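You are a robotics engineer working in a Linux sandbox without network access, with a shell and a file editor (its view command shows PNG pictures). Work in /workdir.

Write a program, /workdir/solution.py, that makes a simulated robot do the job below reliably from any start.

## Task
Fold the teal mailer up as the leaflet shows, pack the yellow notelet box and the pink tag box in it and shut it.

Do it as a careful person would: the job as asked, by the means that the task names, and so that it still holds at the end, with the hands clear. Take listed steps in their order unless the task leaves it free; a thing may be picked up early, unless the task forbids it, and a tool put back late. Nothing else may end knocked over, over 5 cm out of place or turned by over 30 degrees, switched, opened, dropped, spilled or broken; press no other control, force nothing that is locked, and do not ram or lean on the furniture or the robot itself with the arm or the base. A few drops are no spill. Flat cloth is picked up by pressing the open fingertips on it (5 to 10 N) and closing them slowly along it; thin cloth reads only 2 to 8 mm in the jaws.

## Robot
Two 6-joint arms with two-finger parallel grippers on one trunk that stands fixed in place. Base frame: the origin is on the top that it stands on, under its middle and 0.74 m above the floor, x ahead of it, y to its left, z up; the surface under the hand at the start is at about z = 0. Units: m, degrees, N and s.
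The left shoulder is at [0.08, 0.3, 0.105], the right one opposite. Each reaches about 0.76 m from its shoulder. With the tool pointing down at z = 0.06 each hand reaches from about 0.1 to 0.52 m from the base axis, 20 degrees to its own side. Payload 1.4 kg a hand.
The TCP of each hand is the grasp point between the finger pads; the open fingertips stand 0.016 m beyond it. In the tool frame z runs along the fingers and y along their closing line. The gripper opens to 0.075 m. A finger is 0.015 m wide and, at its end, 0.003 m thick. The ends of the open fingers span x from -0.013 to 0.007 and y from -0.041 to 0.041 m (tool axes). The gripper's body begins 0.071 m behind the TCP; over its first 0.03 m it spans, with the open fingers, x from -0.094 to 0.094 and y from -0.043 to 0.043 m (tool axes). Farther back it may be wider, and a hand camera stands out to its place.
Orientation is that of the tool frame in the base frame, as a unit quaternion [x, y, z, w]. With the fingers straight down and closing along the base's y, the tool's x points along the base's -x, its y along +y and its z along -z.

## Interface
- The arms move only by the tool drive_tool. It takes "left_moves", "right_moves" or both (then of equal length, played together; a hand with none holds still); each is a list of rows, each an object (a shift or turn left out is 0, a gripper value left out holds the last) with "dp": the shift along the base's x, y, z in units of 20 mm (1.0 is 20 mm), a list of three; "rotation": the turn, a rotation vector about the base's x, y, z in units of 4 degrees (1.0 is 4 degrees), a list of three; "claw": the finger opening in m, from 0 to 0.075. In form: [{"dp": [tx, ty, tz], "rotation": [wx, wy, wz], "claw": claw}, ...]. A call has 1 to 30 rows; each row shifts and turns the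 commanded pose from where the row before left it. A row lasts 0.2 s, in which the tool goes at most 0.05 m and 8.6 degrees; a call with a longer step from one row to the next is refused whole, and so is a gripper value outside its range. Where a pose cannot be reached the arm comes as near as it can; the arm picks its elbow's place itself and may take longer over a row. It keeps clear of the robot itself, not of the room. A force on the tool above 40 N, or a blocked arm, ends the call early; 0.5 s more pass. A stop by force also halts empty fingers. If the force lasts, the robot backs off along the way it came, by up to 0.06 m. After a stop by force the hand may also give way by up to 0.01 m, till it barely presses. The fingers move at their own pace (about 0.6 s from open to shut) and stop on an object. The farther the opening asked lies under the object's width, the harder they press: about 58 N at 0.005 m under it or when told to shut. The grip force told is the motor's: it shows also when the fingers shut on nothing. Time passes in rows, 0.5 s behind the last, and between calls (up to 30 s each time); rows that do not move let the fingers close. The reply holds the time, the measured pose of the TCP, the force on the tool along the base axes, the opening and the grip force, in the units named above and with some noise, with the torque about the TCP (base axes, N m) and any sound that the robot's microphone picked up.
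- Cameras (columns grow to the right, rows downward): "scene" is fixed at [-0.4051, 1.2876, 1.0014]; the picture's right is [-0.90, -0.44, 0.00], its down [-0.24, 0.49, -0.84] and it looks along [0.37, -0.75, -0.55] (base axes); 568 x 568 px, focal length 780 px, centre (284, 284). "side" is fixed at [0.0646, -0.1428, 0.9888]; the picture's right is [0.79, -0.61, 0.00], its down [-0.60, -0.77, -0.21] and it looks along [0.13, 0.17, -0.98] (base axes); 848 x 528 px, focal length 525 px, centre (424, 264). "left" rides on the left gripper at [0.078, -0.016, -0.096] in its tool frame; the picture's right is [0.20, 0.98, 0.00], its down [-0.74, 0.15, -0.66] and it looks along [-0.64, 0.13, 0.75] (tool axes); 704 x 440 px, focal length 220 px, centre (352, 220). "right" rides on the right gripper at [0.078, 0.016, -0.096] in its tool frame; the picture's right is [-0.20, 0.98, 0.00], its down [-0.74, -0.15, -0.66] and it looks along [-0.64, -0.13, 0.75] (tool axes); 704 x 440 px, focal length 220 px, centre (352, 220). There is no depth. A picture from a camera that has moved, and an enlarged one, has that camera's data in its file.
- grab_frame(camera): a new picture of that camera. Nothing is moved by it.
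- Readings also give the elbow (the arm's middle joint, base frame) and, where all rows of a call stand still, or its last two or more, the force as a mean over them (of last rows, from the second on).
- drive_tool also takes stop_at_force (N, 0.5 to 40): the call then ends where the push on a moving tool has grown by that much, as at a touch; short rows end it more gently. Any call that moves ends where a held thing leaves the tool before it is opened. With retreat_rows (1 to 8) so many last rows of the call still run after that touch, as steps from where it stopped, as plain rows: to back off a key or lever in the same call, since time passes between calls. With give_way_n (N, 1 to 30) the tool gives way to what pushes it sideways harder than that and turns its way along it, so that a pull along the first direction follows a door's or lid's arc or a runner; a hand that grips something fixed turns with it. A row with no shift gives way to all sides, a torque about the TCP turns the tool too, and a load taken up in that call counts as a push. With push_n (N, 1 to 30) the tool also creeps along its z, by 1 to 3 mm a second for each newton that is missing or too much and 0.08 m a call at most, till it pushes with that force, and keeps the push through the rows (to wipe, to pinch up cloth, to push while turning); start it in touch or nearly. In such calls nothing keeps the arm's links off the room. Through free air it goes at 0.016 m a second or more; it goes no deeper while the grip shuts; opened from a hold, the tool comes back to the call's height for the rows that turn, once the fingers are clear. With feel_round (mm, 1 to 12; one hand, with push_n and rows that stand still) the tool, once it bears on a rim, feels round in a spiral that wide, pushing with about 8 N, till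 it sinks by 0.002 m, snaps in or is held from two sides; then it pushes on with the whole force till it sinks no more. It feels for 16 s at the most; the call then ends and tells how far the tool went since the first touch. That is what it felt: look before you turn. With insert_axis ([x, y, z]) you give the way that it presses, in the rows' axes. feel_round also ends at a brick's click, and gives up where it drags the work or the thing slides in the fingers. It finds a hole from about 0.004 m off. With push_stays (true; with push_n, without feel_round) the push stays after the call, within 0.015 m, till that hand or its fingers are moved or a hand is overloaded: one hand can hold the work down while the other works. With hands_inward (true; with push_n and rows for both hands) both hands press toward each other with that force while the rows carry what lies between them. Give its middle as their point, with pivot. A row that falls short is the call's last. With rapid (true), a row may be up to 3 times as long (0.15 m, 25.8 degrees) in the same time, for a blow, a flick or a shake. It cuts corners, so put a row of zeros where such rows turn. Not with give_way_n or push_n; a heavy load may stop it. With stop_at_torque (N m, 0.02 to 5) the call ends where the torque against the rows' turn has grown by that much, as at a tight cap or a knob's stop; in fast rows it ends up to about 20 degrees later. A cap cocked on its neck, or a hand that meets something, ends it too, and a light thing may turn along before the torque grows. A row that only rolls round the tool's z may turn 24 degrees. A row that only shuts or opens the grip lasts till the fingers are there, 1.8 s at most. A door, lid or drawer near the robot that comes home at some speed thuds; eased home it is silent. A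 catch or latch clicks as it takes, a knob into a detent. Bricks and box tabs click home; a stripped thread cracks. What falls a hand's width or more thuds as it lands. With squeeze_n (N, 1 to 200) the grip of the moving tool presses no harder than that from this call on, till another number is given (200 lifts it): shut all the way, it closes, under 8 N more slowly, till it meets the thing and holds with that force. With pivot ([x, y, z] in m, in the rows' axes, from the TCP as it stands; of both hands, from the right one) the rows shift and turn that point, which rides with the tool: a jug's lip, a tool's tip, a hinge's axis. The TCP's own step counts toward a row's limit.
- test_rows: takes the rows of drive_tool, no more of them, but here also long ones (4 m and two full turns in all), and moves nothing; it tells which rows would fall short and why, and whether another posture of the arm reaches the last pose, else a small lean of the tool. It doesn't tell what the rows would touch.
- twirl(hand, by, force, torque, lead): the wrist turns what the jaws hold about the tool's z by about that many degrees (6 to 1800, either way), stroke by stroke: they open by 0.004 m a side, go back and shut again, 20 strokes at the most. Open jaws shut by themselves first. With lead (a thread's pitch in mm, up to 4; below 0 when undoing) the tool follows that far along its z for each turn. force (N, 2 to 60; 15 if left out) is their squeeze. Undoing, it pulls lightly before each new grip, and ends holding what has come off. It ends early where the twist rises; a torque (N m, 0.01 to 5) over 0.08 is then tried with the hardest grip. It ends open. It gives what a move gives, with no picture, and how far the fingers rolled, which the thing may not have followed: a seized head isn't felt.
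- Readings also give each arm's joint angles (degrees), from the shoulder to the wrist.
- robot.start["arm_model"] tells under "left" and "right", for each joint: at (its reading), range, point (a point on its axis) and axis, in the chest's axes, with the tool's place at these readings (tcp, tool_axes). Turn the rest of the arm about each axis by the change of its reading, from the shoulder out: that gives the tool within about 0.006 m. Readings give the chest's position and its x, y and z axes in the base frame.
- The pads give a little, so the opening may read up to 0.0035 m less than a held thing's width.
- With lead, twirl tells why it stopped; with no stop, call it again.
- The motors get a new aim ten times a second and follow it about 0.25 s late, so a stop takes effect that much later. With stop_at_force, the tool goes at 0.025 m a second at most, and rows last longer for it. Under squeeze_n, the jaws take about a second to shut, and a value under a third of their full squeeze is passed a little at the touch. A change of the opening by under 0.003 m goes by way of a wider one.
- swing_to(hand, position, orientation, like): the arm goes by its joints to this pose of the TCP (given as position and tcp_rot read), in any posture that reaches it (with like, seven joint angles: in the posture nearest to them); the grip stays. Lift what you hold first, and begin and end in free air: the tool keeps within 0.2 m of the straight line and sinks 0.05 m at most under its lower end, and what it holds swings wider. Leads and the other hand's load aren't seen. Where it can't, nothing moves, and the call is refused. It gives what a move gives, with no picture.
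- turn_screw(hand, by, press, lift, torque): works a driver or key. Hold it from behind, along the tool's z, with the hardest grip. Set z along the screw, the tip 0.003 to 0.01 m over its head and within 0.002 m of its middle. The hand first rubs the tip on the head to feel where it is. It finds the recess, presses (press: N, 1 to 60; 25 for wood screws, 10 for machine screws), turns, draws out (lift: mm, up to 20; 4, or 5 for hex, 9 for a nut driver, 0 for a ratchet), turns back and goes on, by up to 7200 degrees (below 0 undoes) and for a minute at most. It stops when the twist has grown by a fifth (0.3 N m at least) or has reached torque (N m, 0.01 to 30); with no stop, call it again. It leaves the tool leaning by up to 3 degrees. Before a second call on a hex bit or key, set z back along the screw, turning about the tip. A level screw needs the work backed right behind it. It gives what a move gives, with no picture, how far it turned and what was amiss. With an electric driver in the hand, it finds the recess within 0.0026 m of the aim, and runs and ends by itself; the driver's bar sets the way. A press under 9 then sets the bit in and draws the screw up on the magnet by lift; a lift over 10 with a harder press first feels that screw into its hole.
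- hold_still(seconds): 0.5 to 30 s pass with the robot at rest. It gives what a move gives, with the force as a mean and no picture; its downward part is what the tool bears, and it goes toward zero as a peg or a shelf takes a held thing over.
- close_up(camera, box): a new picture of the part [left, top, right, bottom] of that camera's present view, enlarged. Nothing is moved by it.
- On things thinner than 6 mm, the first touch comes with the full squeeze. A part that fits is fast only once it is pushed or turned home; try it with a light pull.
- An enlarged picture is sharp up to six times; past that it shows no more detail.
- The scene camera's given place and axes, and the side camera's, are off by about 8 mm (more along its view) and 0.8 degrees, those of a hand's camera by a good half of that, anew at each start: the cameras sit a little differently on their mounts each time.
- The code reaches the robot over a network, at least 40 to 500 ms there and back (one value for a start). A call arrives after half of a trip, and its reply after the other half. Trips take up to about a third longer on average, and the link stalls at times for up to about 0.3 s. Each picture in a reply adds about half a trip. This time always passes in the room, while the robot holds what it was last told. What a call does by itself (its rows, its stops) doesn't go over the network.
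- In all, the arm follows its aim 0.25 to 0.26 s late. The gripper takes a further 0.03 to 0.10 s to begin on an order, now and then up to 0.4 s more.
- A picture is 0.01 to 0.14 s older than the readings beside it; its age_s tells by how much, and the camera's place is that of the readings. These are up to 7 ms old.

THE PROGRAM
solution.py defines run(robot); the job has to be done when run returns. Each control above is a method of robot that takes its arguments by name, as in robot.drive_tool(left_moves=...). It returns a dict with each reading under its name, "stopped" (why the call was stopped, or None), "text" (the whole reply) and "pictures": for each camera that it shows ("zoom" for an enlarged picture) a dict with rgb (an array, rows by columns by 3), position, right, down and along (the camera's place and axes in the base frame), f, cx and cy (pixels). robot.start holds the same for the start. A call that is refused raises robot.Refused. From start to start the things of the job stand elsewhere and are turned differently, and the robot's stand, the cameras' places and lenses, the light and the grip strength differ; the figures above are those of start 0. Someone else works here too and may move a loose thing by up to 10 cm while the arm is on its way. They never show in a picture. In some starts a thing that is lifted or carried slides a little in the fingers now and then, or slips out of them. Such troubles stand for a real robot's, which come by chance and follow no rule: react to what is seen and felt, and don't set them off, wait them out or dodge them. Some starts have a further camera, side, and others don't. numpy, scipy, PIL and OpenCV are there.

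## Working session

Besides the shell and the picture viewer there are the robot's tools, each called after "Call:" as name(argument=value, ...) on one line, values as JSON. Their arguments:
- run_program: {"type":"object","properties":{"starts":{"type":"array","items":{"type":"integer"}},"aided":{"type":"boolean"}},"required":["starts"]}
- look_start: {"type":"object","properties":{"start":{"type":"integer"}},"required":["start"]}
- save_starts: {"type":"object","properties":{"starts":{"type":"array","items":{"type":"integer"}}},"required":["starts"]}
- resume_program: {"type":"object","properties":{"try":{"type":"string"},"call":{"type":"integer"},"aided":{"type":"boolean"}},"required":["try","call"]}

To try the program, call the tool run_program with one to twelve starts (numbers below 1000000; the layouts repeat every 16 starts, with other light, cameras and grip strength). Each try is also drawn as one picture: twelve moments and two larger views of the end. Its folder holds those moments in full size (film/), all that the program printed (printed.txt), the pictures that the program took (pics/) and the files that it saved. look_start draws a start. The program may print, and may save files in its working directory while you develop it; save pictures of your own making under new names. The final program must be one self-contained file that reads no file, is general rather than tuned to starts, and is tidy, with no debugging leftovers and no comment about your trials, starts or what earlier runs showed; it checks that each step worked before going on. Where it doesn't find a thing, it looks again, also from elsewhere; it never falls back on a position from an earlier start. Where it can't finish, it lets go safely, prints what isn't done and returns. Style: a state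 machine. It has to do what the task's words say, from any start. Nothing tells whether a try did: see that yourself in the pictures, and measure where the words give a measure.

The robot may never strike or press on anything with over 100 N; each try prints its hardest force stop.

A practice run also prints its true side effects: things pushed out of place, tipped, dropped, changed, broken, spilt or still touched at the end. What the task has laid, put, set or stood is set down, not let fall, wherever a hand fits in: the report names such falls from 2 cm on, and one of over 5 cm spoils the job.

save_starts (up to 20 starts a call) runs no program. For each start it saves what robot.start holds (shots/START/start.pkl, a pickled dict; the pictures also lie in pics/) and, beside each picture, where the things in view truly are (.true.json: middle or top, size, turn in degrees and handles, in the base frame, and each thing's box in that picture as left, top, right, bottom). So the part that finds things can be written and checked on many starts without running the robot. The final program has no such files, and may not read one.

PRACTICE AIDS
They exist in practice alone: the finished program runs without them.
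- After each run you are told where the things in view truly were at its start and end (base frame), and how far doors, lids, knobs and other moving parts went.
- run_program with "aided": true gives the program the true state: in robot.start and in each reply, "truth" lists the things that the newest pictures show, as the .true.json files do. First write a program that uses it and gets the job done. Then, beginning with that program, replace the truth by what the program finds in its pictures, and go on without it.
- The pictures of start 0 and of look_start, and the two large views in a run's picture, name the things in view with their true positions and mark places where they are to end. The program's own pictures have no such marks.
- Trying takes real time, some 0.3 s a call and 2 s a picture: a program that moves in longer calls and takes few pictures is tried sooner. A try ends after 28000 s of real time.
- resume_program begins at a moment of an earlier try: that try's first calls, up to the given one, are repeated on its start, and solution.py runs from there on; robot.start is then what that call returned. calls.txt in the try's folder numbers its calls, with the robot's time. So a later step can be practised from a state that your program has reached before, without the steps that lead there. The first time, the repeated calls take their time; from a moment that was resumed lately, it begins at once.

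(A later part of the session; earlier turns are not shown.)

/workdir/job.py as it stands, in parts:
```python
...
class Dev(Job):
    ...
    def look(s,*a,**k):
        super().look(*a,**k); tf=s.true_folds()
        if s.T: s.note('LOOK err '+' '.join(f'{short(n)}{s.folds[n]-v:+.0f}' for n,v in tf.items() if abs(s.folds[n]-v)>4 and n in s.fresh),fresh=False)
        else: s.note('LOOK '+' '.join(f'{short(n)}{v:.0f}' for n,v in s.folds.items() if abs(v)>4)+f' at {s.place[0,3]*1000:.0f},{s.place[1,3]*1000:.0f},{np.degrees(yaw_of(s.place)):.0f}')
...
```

Call:
run_program(starts=[13,4,11,2,7,14], aided=true)

```text
start 13: the program ran to its end; ended at 974 s after 351 calls; force stops 0; side effects: none; picture: runs/071_start13/film.png
truly, at the start (base frame, m): teal mailer middle [0.186, 0.159, 0.002], turned 88.0 degrees; yellow notelet box middle [0.274, -0.077, 0.009], turned 145.0 degrees; teal mailer inside top [0.182, 0.159, 0.003], turned 88.0 degrees; pink tag box middle [0.003, 0.496, 0.009], turned 97.0 degrees; teal mailer right front ear middle [0.273, 0.267, 0.002], turned to -0.0 degrees (shut 90.0, open 0.0); teal mailer front wall middle [0.271, 0.157, 0.002], turned to 0.0 degrees (shut 90.0, open 0.0); teal mailer right wall top middle [0.19, 0.309, 0.002], turned to 0.0 degrees (shut 90.0, open 0.0); teal mailer right outer wall middle [0.189, 0.277, 0.002], turned to -0.0 degrees (shut 90.0, open 0.0); teal mailer right inner wall middle [0.191, 0.341, 0.002], turned to 0.0 degrees (shut 90.0, open 0.0); teal mailer left front ear middle [0.267, 0.047, 0.002], turned to -0.0 degrees (shut 90.0, open 0.0); teal mailer right back ear middle [0.105, 0.271, 0.002], turned to 0.0 degrees (shut 90.0, open 0.0); teal mailer back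 wall middle [0.101, 0.162, 0.002], turned to -0.0 degrees (shut 90.0, open 0.0); teal mailer left outer wall middle [0.183, 0.042, 0.002], turned to -0.0 degrees (shut 90.0, open 0.0); teal mailer left inner wall middle [0.181, -0.022, 0.002], turned to 0.0 degrees (shut 90.0, open 0.0); teal mailer left wall top middle [0.182, 0.009, 0.002], turned to 0.0 degrees (shut 90.0, open 0.0); star ornament middle [0.187, 0.38, -0.19], turned 90.0 degrees
truly, at the end (base frame, m): teal mailer middle [0.243, 0.002, 0.002], turned -90.0 degrees; yellow notelet box middle [0.259, -0.366, 0.009], turned 178.0 degrees; teal mailer inside top [0.247, 0.002, 0.003], turned -90.0 degrees; pink tag box middle [0.003, 0.496, 0.009], turned 97.0 degrees; teal mailer right inner wall middle [0.242, -0.18, 0.002], turned to -0.0 degrees (shut 90.0, open 0.0); teal mailer left inner wall middle [0.243, 0.184, 0.002], turned to -0.0 degrees (shut 90.0, open 0.0); teal mailer right wall top middle [0.242, -0.148, 0.002], turned to 0.0 degrees (shut 90.0, open 0.0); teal mailer left wall top middle [0.243, 0.152, 0.002], turned to 0.0 degrees (shut 90.0, open 0.0); teal mailer right outer wall middle [0.242, -0.116, 0.002], turned to 0.1 degrees (shut 90.0, open 0.0); teal mailer left outer wall middle [0.243, 0.12, 0.002], turned to 0.0 degrees (shut 90.0, open 0.0); teal mailer right lid wing middle [0.386, -0.097, 0.075], turned to 0.1 degrees (shut 90.0, open 0.0); teal mailer left lid wing middle [0.387, 0.1, 0.075], turned to 0.1 degrees (shut 90.0, open 0.0); teal mailer left back ear middle [0.305, 0.087, 0.038], turned to 89.9 degrees (shut 90.0, open 0.0); teal mailer right back ear middle [0.304, -0.08, 0.038], turned to 96.9 degrees (shut 90.0, open 0.0); teal mailer right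 front ear middle [0.21, -0.08, 0.029], turned to 95.3 degrees (shut 90.0, open 0.0); teal mailer left front ear middle [0.211, 0.084, 0.029], turned to 97.6 degrees (shut 90.0, open 0.0)
truly, parts that move: teal mailer right front ear turns from 90 (shut) to 0 (open) degrees: -0 at the start, -37.8 to 165.9 on the way, 95.3 at the end; teal mailer front wall turns from 90 (shut) to 0 (open) degrees: 0 at the start, 0 to 149.2 on the way, 89.5 at the end; teal mailer right wall top turns from 90 (shut) to 0 (open) degrees: 0 at the start, -0.1 to 0.1 on the way, 0 at the end; teal mailer right outer wall turns from 90 (shut) to 0 (open) degrees: -0 at the start, -0 to 4.7 on the way, 0.1 at the end; teal mailer right inner wall turns from 90 (shut) to 0 (open) degrees: 0 at the start, 0 to 0 on the way, -0 at the end; teal mailer left front ear turns from 90 (shut) to 0 (open) degrees: -0 at the start, -37.8 to 165.7 on the way, 97.6 at the end; teal mailer right back ear turns from 90 (shut) to 0 (open) degrees: 0 at the start, 0 to 172 on the way, 96.9 at the end; teal mailer back wall turns from 90 (shut) to 0 (open) degrees: -0 at the start, -0.1 to 79.2 on the way, 40.2 at the end
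front_ear FAILED Trouble('too many tries')

start 4: the program ran to its end; ended at 1395 s after 515 calls; force stops 0; side effects: none; picture: runs/071_start4/film.png
truly, at the start (base frame, m): teal mailer middle [0.16, -0.071, 0.002], turned 89.0 degrees; yellow notelet box middle [0.015, -0.45, 0.009], turned 138.0 degrees; teal mailer inside top [0.156, -0.071, 0.003], turned 89.0 degrees; pink tag box middle [0.126, 0.421, 0.009], turned -177.0 degrees; teal mailer left front ear middle [0.242, -0.183, 0.002], turned to -0.0 degrees (shut 90.0, open 0.0); teal mailer left inner wall middle [0.156, -0.253, 0.002], turned to 0.0 degrees (shut 90.0, open 0.0); teal mailer left wall top middle [0.157, -0.221, 0.002], turned to 0.0 degrees (shut 90.0, open 0.0); teal mailer left outer wall middle [0.157, -0.189, 0.002], turned to -0.0 degrees (shut 90.0, open 0.0); teal mailer front wall middle [0.245, -0.073, 0.002], turned to 0.0 degrees (shut 90.0, open 0.0); teal mailer left back ear middle [0.073, -0.179, 0.002], turned to 0.0 degrees (shut 90.0, open 0.0); teal mailer right front ear middle [0.246, 0.037, 0.002], turned to -0.0 degrees (shut 90.0, open 0.0); wood letter y middle [0.075, 0.32, -0.19], turned 90.0 degrees; teal mailer right inner wall middle [0.164, 0.11, 0.002], turned to 0.0 degrees (shut 90.0, open 0.0); star ornament middle [0.137, 0.25, -0.19], turned 90.0 degrees; wood letter h middle [0.137, -0.31, -0.19], turned 90.0 degrees; wood letter i middle [0.137, -0.24, -0.19], turned 90.0 degrees
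truly, at the end (base frame, m): teal mailer middle [0.25, -0.007, 0.002], turned -83.0 degrees; yellow notelet box middle [0.256, -0.011, 0.012], turned -82.0 degrees; teal mailer inside top [0.254, -0.007, 0.003], turned -83.0 degrees; pink tag box middle [0.255, -0.003, 0.029], turned 96.0 degrees; teal mailer right wall top middle [0.261, -0.092, 0.06], turned to 83.8 degrees (shut 90.0, open 0.0); teal mailer left wall top middle [0.24, 0.077, 0.06], turned to 87.8 degrees (shut 90.0, open 0.0); teal mailer right outer wall middle [0.262, -0.095, 0.031], turned to 89.5 degrees (shut 90.0, open 0.0); teal mailer right front ear middle [0.23, -0.096, 0.029], turned to 89.5 degrees (shut 90.0, open 0.0); teal mailer right inner wall middle [0.261, -0.088, 0.032], turned to 95.4 degrees (shut 90.0, open 0.0); teal mailer right back ear middle [0.293, -0.088, 0.03], turned to 89.5 degrees (shut 90.0, open 0.0); teal mailer right lid wing middle [0.262, -0.079, 0.037], turned to 103.0 degrees (shut 90.0, open 0.0); teal mailer left outer wall middle [0.239, 0.08, 0.031], turned to 89.5 degrees (shut 90.0, open 0.0); teal mailer left back ear middle [0.271, 0.081, 0.03], turned to 89.5 degrees (shut 90.0, open 0.0); teal mailer left inner wall middle [0.24, 0.073, 0.031], turned to 91.5 degrees (shut 90.0, open 0.0); teal mailer left front ear middle [0.209, 0.073, 0.029], turned to 89.5 degrees (shut 90.0, open 0.0); teal mailer left lid wing middle [0.244, 0.064, 0.037], turned to 103.2 degrees (shut 90.0, open 0.0)
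truly, parts that move: teal mailer left front ear turns from 90 (shut) to 0 (open) degrees: -0 at the start, -28.4 to 162.5 on the way, 89.5 at the end; teal mailer left inner wall turns from 90 (shut) to 0 (open) degrees: 0 at the start, 0 to 103.8 on the way, 91.5 at the end; teal mailer left wall top turns from 90 (shut) to 0 (open) degrees: 0 at the start, 0 to 89.7 on the way, 87.8 at the end; teal mailer left outer wall turns from 90 (shut) to 0 (open) degrees: -0 at the start, -0.1 to 90.5 on the way, 89.5 at the end; teal mailer front wall turns from 90 (shut) to 0 (open) degrees: 0 at the start, 0 to 147.1 on the way, 91.3 at the end; teal mailer left back ear turns from 90 (shut) to 0 (open) degrees: 0 at the start, 0 to 172 on the way, 89.5 at the end; teal mailer right front ear turns from 90 (shut) to 0 (open) degrees: -0 at the start, -28.4 to 165.6 on the way, 89.5 at the end; teal mailer right inner wall turns from 90 (shut) to 0 (open) degrees: 0 at the start, 0 to 110.6 on the way, 95.4 at the end

start 11: the program ran to its end; ended at 827 s after 292 calls; force stops 0; side effects: none; picture: runs/071_start11/film.png
truly, at the start (base frame, m): teal mailer middle [0.135, -0.13, 0.002], turned -110.0 degrees; yellow notelet box middle [0.279, 0.164, 0.009], turned 93.0 degrees; teal mailer inside top [0.138, -0.132, 0.003], turned -110.0 degrees; pink tag box middle [0.175, -0.521, 0.009], turned 30.0 degrees; teal mailer tuck flap middle [0.369, -0.215, 0.002], turned to -0.0 degrees (shut 90.0, open 0.0); teal mailer right lid wing middle [0.261, -0.281, 0.002], turned to 0.0 degrees (shut 90.0, open 0.0); mailer leaflet middle [0.538, -0.169, 0.133], turned -77.0 degrees; teal mailer lid middle [0.294, -0.188, 0.002], turned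 to -0.0 degrees (shut 90.0, open 0.0); teal mailer left lid wing middle [0.328, -0.096, 0.002], turned to 0.0 degrees (shut 90.0, open 0.0); teal mailer right back ear middle [0.176, -0.262, 0.002], turned to 0.0 degrees (shut 90.0, open 0.0); teal mailer back wall middle [0.215, -0.16, 0.002], turned to -0.0 degrees (shut 90.0, open 0.0); teal mailer left back ear middle [0.251, -0.056, 0.002], turned to 0.0 degrees (shut 90.0, open 0.0); teal mailer right outer wall middle [0.095, -0.241, 0.002], turned to -0.0 degrees (shut 90.0, open 0.0); teal mailer right wall top middle [0.084, -0.271, 0.002], turned to 0.0 degrees (shut 90.0, open 0.0); teal mailer left inner wall middle [0.196, 0.04, 0.002], turned to 0.0 degrees (shut 90.0, open 0.0); teal mailer right inner wall middle [0.073, -0.301, 0.002], turned to 0.0 degrees (shut 90.0, open 0.0)
truly, at the end (base frame, m): teal mailer middle [0.25, 0.005, 0.002], turned -91.0 degrees; yellow notelet box middle [0.272, 0.371, 0.009], turned -180.0 degrees; teal mailer inside top [0.254, 0.005, 0.003], turned -91.0 degrees; pink tag box middle [0.175, -0.521, 0.009], turned 30.0 degrees; teal mailer left inner wall middle [0.253, 0.186, 0.002], turned to -0.0 degrees (shut 90.0, open 0.0); teal mailer right inner wall middle [0.247, -0.177, 0.002], turned to -0.0 degrees (shut 90.0, open 0.0); teal mailer left wall top middle [0.252, 0.155, 0.002], turned to 0.1 degrees (shut 90.0, open 0.0); teal mailer right wall top middle [0.248, -0.145, 0.002], turned to -0.0 degrees (shut 90.0, open 0.0); teal mailer left outer wall middle [0.252, 0.122, 0.002], turned to 0.0 degrees (shut 90.0, open 0.0); teal mailer right outer wall middle [0.248, -0.113, 0.002], turned to 0.1 degrees (shut 90.0, open 0.0); teal mailer right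 lid wing middle [0.392, -0.096, 0.075], turned to 0.1 degrees (shut 90.0, open 0.0); teal mailer left lid wing middle [0.395, 0.101, 0.075], turned to 0.0 degrees (shut 90.0, open 0.0); teal mailer left back ear middle [0.313, 0.089, 0.038], turned to 90.0 degrees (shut 90.0, open 0.0); teal mailer right back ear middle [0.311, -0.079, 0.038], turned to 95.9 degrees (shut 90.0, open 0.0); teal mailer left front ear middle [0.218, 0.088, 0.03], turned to 94.9 degrees (shut 90.0, open 0.0); teal mailer right front ear middle [0.216, -0.078, 0.03], turned to 93.0 degrees (shut 90.0, open 0.0)
truly, parts that move: teal mailer tuck flap turns from 90 (shut) to 0 (open) degrees: -0 at the start, -0 to 3.5 on the way, 1.3 at the end; teal mailer right lid wing turns from 90 (shut) to 0 (open) degrees: 0 at the start, 0 to 0.1 on the way, 0.1 at the end; teal mailer lid turns from 90 (shut) to 0 (open) degrees: -0 at the start, -0.1 to 12.6 on the way, 0.4 at the end; teal mailer left lid wing turns from 90 (shut) to 0 (open) degrees: 0 at the start, 0 to 0.1 on the way, 0 at the end; teal mailer right back ear turns from 90 (shut) to 0 (open) degrees: 0 at the start, 0 to 172 on the way, 95.9 at the end; teal mailer back wall turns from 90 (shut) to 0 (open) degrees: -0 at the start, -0 to 78.7 on the way, 40.1 at the end; teal mailer left back ear turns from 90 (shut) to 0 (open) degrees: 0 at the start, 0 to 172 on the way, 90 at the end; teal mailer right outer wall turns from 90 (shut) to 0 (open) degrees: -0 at the start, -0 to 4.5 on the way, 0.1 at the end
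front_ear FAILED Trouble('too many tries')

start 2: the program ran to its end; ended at 837 s after 299 calls; force stops 0; side effects: none; picture: runs/071_start2/film.png
truly, at the start (base frame, m): teal mailer middle [0.175, 0.094, 0.002], turned -117.0 degrees; yellow notelet box middle [0.149, 0.425, 0.009], turned -166.0 degrees; teal mailer inside top [0.179, 0.092, 0.003], turned -117.0 degrees; pink tag box middle [0.243, -0.218, 0.009], turned -69.0 degrees; teal mailer right lid wing middle [0.282, -0.071, 0.002], turned to 0.0 degrees (shut 90.0, open 0.0); teal mailer tuck flap middle [0.397, -0.019, 0.002], turned to -0.0 degrees (shut 90.0, open 0.0); teal mailer lid middle [0.326, 0.017, 0.002], turned to -0.0 degrees (shut 90.0, open 0.0); teal mailer right back ear middle [0.2, -0.042, 0.002], turned to 0.0 degrees (shut 90.0, open 0.0); teal mailer back wall middle [0.251, 0.055, 0.002], turned to -0.0 degrees (shut 90.0, open 0.0); teal mailer right inner wall middle [0.092, -0.067, 0.002], turned to 0.0 degrees (shut 90.0, open 0.0); teal mailer right wall top middle [0.107, -0.039, 0.002], turned to 0.0 degrees (shut 90.0, open 0.0); teal mailer right outer wall middle [0.122, -0.01, 0.002], turned to -0.0 degrees (shut 90.0, open 0.0); teal mailer left lid wing middle [0.371, 0.104, 0.002], turned to 0.0 degrees (shut 90.0, open 0.0); teal mailer left front ear middle [0.15, 0.23, 0.002], turned to -0.0 degrees (shut 90.0, open 0.0)
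truly, at the end (base frame, m): teal mailer middle [0.238, 0.008, 0.002], turned -90.0 degrees; yellow notelet box middle [0.149, 0.425, 0.009], turned -166.0 degrees; teal mailer inside top [0.242, 0.008, 0.003], turned -90.0 degrees; pink tag box middle [0.25, -0.334, 0.009], turned 1.0 degrees; teal mailer left inner wall middle [0.237, 0.189, 0.002], turned to -0.0 degrees (shut 90.0, open 0.0); teal mailer right inner wall middle [0.239, -0.174, 0.002], turned to -0.0 degrees (shut 90.0, open 0.0); teal mailer left wall top middle [0.237, 0.158, 0.002], turned to -0.0 degrees (shut 90.0, open 0.0); teal mailer right wall top middle [0.239, -0.142, 0.002], turned to -0.0 degrees (shut 90.0, open 0.0); teal mailer left outer wall middle [0.237, 0.125, 0.002], turned to 0.1 degrees (shut 90.0, open 0.0); teal mailer right outer wall middle [0.238, -0.11, 0.002], turned to 0.1 degrees (shut 90.0, open 0.0); teal mailer left lid wing middle [0.381, 0.107, 0.075], turned to 0.1 degrees (shut 90.0, open 0.0); teal mailer right lid wing middle [0.382, -0.09, 0.075], turned to 0.0 degrees (shut 90.0, open 0.0); teal mailer right back ear middle [0.3, -0.077, 0.038], turned to 89.2 degrees (shut 90.0, open 0.0); teal mailer left back ear middle [0.299, 0.09, 0.038], turned to 96.9 degrees (shut 90.0, open 0.0); teal mailer left front ear middle [0.205, 0.091, 0.03], turned to 94.2 degrees (shut 90.0, open 0.0); teal mailer right front ear middle [0.206, -0.077, 0.03], turned to 91.3 degrees (shut 90.0, open 0.0)
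truly, parts that move: teal mailer right lid wing turns from 90 (shut) to 0 (open) degrees: 0 at the start, 0 to 0.1 on the way, 0 at the end; teal mailer tuck flap turns from 90 (shut) to 0 (open) degrees: -0 at the start, -0 to -0 on the way, -0 at the end; teal mailer lid turns from 90 (shut) to 0 (open) degrees: -0 at the start, -0.3 to 0.1 on the way, -0.3 at the end; teal mailer right back ear turns from 90 (shut) to 0 (open) degrees: 0 at the start, 0 to 172 on the way, 89.2 at the end; teal mailer back wall turns from 90 (shut) to 0 (open) degrees: -0 at the start, -0 to 79.2 on the way, 40.5 at the end; teal mailer right inner wall turns from 90 (shut) to 0 (open) degrees: 0 at the start, 0 to 0 on the way, -0 at the end; teal mailer right wall top turns from 90 (shut) to 0 (open) degrees: 0 at the start, 0 to 0 on the way, -0 at the end; teal mailer right outer wall turns from 90 (shut) to 0 (open) degrees: -0 at the start, -0 to 0.9 on the way, 0.1 at the end
front_ear FAILED Trouble('too many tries')

start 7: the program ran to its end; ended at 150 s after 64 calls; force stops 0; side effects: none; picture: runs/071_start7/film.png
truly, at the start (base frame, m): teal mailer middle [0.21, -0.158, 0.002], turned 51.0 degrees; yellow notelet box middle [0.205, -0.48, 0.009], turned -110.0 degrees; teal mailer inside top [0.207, -0.156, 0.003], turned 51.0 degrees; pink tag box middle [0.006, 0.134, 0.009], turned -24.0 degrees; teal mailer front wall middle [0.276, -0.212, 0.002], turned to 0.0 degrees (shut 90.0, open 0.0); teal mailer right front ear middle [0.344, -0.126, 0.002], turned to -0.0 degrees (shut 90.0, open 0.0); teal mailer left front ear middle [0.206, -0.296, 0.002], turned to -0.0 degrees (shut 90.0, open 0.0); teal mailer right outer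 wall middle [0.283, -0.067, 0.002], turned to -0.0 degrees (shut 90.0, open 0.0); teal mailer left outer wall middle [0.136, -0.25, 0.002], turned to -0.0 degrees (shut 90.0, open 0.0); teal mailer right wall top middle [0.304, -0.042, 0.002], turned to 0.0 degrees (shut 90.0, open 0.0); teal mailer left wall top middle [0.116, -0.275, 0.002], turned to 0.0 degrees (shut 90.0, open 0.0); teal mailer right inner wall middle [0.324, -0.017, 0.002], turned to 0.0 degrees (shut 90.0, open 0.0); teal mailer left inner wall middle [0.096, -0.3, 0.002], turned to 0.0 degrees (shut 90.0, open 0.0); teal mailer back wall middle [0.143, -0.104, 0.002], turned to -0.0 degrees (shut 90.0, open 0.0); teal mailer right back ear middle [0.213, -0.02, 0.002], turned to 0.0 degrees (shut 90.0, open 0.0); teal mailer left back ear middle [0.075, -0.191, 0.002], turned to 0.0 degrees (shut 90.0, open 0.0)
truly, at the end (base frame, m): teal mailer middle [0.21, -0.158, 0.002], turned 51.0 degrees; yellow notelet box middle [0.205, -0.48, 0.009], turned -110.0 degrees; teal mailer inside top [0.207, -0.156, 0.003], turned 51.0 degrees; pink tag box middle [0.054, 0.111, 0.009], turned -23.0 degrees; teal mailer tuck flap middle [0.015, -0.001, 0.002], turned to -0.0 degrees (shut 90.0, open 0.0); teal mailer right lid wing middle [0.139, 0.025, 0.002], turned to 0.0 degrees (shut 90.0, open 0.0); teal mailer lid middle [0.078, -0.052, 0.002], turned to -0.0 degrees (shut 90.0, open 0.0); teal mailer left front ear middle [0.206, -0.296, 0.002], turned to -0.0 degrees (shut 90.0, open 0.0); teal mailer front wall middle [0.276, -0.212, 0.002], turned to 0.0 degrees (shut 90.0, open 0.0); teal mailer left outer wall middle [0.136, -0.25, 0.002], turned to -0.0 degrees (shut 90.0, open 0.0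); teal mailer left wall top middle [0.116, -0.275, 0.002], turned to 0.0 degrees (shut 90.0, open 0.0); wood letter y middle [0.125, 0.1, -0.19], turned 90.0 degrees; second type tray middle [0.095, 0.1, -0.202], turned 90.0 degrees; wood letter y middle [0.125, 0.17, -0.19], turned 90.0 degrees; teal mailer right back ear middle [0.213, -0.02, 0.002], turned to 0.0 degrees (shut 90.0, open 0.0); teal mailer left inner wall middle [0.096, -0.3, 0.002], turned to 0.0 degrees (shut 90.0, open 0.0)
truly, parts that move: teal mailer front wall turns from 90 (shut) to 0 (open) degrees: 0 at the start, 0 to 0 on the way, 0 at the end; teal mailer right front ear turns from 90 (shut) to 0 (open) degrees: -0 at the start, -0 to -0 on the way, -0 at the end; teal mailer left front ear turns from 90 (shut) to 0 (open) degrees: -0 at the start, -0 to -0 on the way, -0 at the end; teal mailer right outer wall turns from 90 (shut) to 0 (open) degrees: -0 at the start, -0 to -0 on the way, -0 at the end; teal mailer left outer wall turns from 90 (shut) to 0 (open) degrees: -0 at the start, -0 to -0 on the way, -0 at the end; teal mailer right wall top turns from 90 (shut) to 0 (open) degrees: 0 at the start, 0 to 0 on the way, 0 at the end; teal mailer left wall top turns from 90 (shut) to 0 (open) degrees: 0 at the start, 0 to 0 on the way, 0 at the end; teal mailer right inner wall turns from 90 (shut) to 0 (open) degrees: 0 at the start, 0 to 0 on the way, 0 at the end
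clear FAILED Trouble("left hand out of reach, approached as far as the arm can: row 1 (row 1: the arm would meet the robot's body; short by 0.004 m and 1.0 degrees)")

start 14: the program ran to its end; ended at 1304 s after 476 calls; force stops 1, the hardest at 40 N; side effects: none; picture: runs/071_start14/film.png
truly, at the start (base frame, m): teal mailer middle [0.238, 0.17, 0.002], turned 84.0 degrees; yellow notelet box middle [0.013, -0.121, 0.009], turned 91.0 degrees; teal mailer inside top [0.234, 0.17, 0.003], turned 84.0 degrees; pink tag box middle [0.14, 0.435, 0.009], turned 119.0 degrees; teal mailer left inner wall middle [0.218, -0.011, 0.002], turned to 0.0 degrees (shut 90.0, open 0.0); teal mailer left front ear middle [0.31, 0.051, 0.002], turned to -0.0 degrees (shut 90.0, open 0.0); teal mailer right inner wall middle [0.258, 0.35, 0.002], turned to 0.0 degrees (shut 90.0, open 0.0); teal mailer left wall top middle [0.222, 0.021, 0.002], turned to 0.0 degrees (shut 90.0, open 0.0); teal mailer right lid wing middle [0.08, 0.286, 0.002], turned to 0.0 degrees (shut 90.0, open 0.0); teal mailer right back ear middle [0.167, 0.288, 0.002], turned to 0.0 degrees (shut 90.0, open 0.0); teal mailer right wall top middle [0.255, 0.318, 0.002], turned to 0.0 degrees (shut 90.0, open 0.0); teal mailer left outer wall middle [0.225, 0.053, 0.002], turned to -0.0 degrees (shut 90.0, open 0.0); teal mailer right outer wall middle [0.251, 0.286, 0.002], turned to -0.0 degrees (shut 90.0, open 0.0)
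truly, at the end (base frame, m): teal mailer middle [0.257, 0.006, 0.002], turned -80.0 degrees; yellow notelet box middle [0.256, 0.008, 0.012], turned 98.0 degrees; teal mailer inside top [0.261, 0.007, 0.003], turned -80.0 degrees; pink tag box middle [0.257, 0.008, 0.029], turned -81.0 degrees; teal mailer left wall top middle [0.243, 0.09, 0.06], turned to 87.6 degrees (shut 90.0, open 0.0); teal mailer right wall top middle [0.271, -0.078, 0.06], turned to 85.9 degrees (shut 90.0, open 0.0); teal mailer left back ear middle [0.274, 0.096, 0.03], turned to 89.5 degrees (shut 90.0, open 0.0); teal mailer left outer wall middle [0.242, 0.094, 0.031], turned to 89.5 degrees (shut 90.0, open 0.0); teal mailer left inner wall middle [0.244, 0.087, 0.031], turned to 91.7 degrees (shut 90.0, open 0.0); teal mailer right outer wall middle [0.272, -0.081, 0.031], turned to 89.5 degrees (shut 90.0, open 0.0); teal mailer right front ear middle [0.241, -0.083, 0.029], turned to 89.5 degrees (shut 90.0, open 0.0); teal mailer left lid wing middle [0.247, 0.078, 0.037], turned to 103.2 degrees (shut 90.0, open 0.0); teal mailer right inner wall middle [0.271, -0.074, 0.032], turned to 93.4 degrees (shut 90.0, open 0.0); teal mailer left front ear middle [0.212, 0.085, 0.029], turned to 89.5 degrees (shut 90.0, open 0.0); teal mailer right back ear middle [0.303, -0.072, 0.03], turned to 89.5 degrees (shut 90.0, open 0.0); teal mailer right lid wing middle [0.271, -0.064, 0.037], turned to 103.2 degrees (shut 90.0, open 0.0)
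truly, parts that move: teal mailer left inner wall turns from 90 (shut) to 0 (open) degrees: 0 at the start, 0 to 109.9 on the way, 91.7 at the end; teal mailer left front ear turns from 90 (shut) to 0 (open) degrees: -0 at the start, -30.1 to 166.3 on the way, 89.5 at the end; teal mailer right inner wall turns from 90 (shut) to 0 (open) degrees: 0 at the start, 0 to 109.6 on the way, 93.4 at the end; teal mailer left wall top turns from 90 (shut) to 0 (open) degrees: 0 at the start, 0 to 90.4 on the way, 87.6 at the end; teal mailer right lid wing turns from 90 (shut) to 0 (open) degrees: 0 at the start, 0 to 172 on the way, 103.2 at the end; teal mailer right back ear turns from 90 (shut) to 0 (open) degrees: 0 at the start, -0.7 to 172 on the way, 89.5 at the end; teal mailer right wall top turns from 90 (shut) to 0 (open) degrees: 0 at the start, 0 to 98.9 on the way, 85.9 at the end; teal mailer left outer wall turns from 90 (shut) to 0 (open) degrees: -0 at the start, -0.1 to 90.6 on the way, 89.5 at the end
```

```bash
cd /workdir
for s in 13 11 2; do echo "-- $s"; grep -E "LOOK|fit |==" runs/071_start$s/log.txt | sed 's/ | .*B/ B/' | cut -c1-70 | tail -n 18 | awk '{printf "%s ¦ ", $0} END {print ""}'; done; echo; tail -n +4 runs/071_start7/log.txt | grep -v '^  ' | cut -c1-170
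```

```text
-- 13
633s fit 649/689 [640, -27, 644, 639, 0, 640, 593, 611] B 0,-6,-0 ¦ 633s LOOK err  B 1,0,-0 ¦ == front_wall ¦ 700s fit 703/804 [744, 743, 744] B -0,0,0 ¦ 700s LOOK err rfe+4 B 0,-1,0 ¦ == front_ear ¦ 754s fit 657/789 [658, 644, 657] B 0,-1,0 ¦ 754s LOOK err lfe+4 B 1,-0,-0 ¦ == front_ear ¦ 827s fit 772/800 [867, 880, 850] B 1,-0,-0 ¦ 827s LOOK err lfe-96 B 1,-1,0 ¦ == front_ear ¦ 900s fit 773/795 [876, 885, 878] B 1,-1,-0 ¦ 900s LOOK err lfe-98 B 1,-1,-0 ¦ == front_ear ¦ 974s fit 771/798 [870, 882, 868] B 1,-0,-0 ¦ 974s LOOK err lfe-98 B 1,-0,-0 ¦     if s.tries[name]>(4 if name=='front_ear' else 2): raise Trouble('t ¦ 
-- 11
== front_wall ¦ 536s fit 696/788 [765, 765, 766] B -0,-1,0 ¦ 536s LOOK err  B -1,-2,-0 ¦ == front_ear ¦ 590s fit 566/796 [472, 475, 470] B -1,-2,-0 ¦ 590s fit 564/796 [468, 472, 467] B -1,-2,-0 ¦ 606s fit 1220/1562 [1128, 1132, 1140] B -1,-2,-0 ¦ 606s LOOK err  B -0,-1,-0 ¦ == front_ear ¦ 681s fit 766/803 [827, 861, 830] B -0,-1,-0 ¦ 681s LOOK err lfe-93 B -0,-2,-0 ¦ == front_ear ¦ 753s fit 763/800 [836, 857, 835] B -0,-2,-0 ¦ 753s LOOK err lfe-95 B -0,-2,-0 ¦ == front_ear ¦ 826s fit 765/799 [842, 862, 841] B -0,-2,-0 ¦ 826s LOOK err lfe-95 B -0,-2,-0 ¦     if s.tries[name]>(4 if name=='front_ear' else 2): raise Trouble('t ¦ 
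-- 2
491s LOOK err  B -0,0,0 ¦ == front_wall ¦ 560s fit 654/782 [680, 677, 677] B -0,0,0 ¦ 560s LOOK err  B -1,-3,-0 ¦ == front_ear ¦ 615s fit 566/790 [481, 466, 470] B -1,-3,-0 ¦ 615s fit 571/793 [488, 485, 468] B -1,-3,-0 ¦ 615s LOOK err  B -0,-1,-0 ¦ == front_ear ¦ 690s fit 740/797 [792, 807, 790] B -0,-0,-0 ¦ 690s LOOK err lfe-94 B -0,-1,0 ¦ == front_ear ¦ 763s fit 739/797 [795, 807, 797] B -0,-1,0 ¦ 763s LOOK err lfe-95 B -0,-2,0 ¦ == front_ear ¦ 836s fit 742/796 [792, 812, 792] B -1,-1,0 ¦ 836s LOOK err lfe-95 B -1,-1,0 ¦     if s.tries[name]>(4 if name=='front_ear' else 2): raise Trouble('t ¦ 

113s calibrated [11, 12] |  B 0,0,0
113s goal 0.180 table [[-0.4, -0.55], [0.39, 0.41]] ['leaflet', 'prop', 'yellow notelet box', 'pink tag box'] |  B 0,0,0
== clear
kept clear1.pkl 141.6
145s box seen True off [ 1. -2. -0.] |  B 0,0,-0
145s left room 4 tilt 0 |  B 0,0,-0
149s left hand out of reach, approached as far as the arm can: row 5 (row 5: the arm would meet the robot's body; short by 0.006 m and 0.0 degrees) |  B 0,0,-0
left hand out of reach, approached as far as the arm can: row 5 (row 5: the arm would meet the robot's body; short by 0.006 m and 0.0 degrees)
150s left hand out of reach, approached as far as the arm can: row 1 (row 1: the arm would meet the robot's body; short by 0.004 m and 1.0 degrees) |  B 0,0,-0
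Traceback (most recent call last):
lab.Trouble: left hand out of reach, approached as far as the arm can: row 1 (row 1: the arm would meet the robot's body; short by 0.004 m and 1.0 degrees)
```

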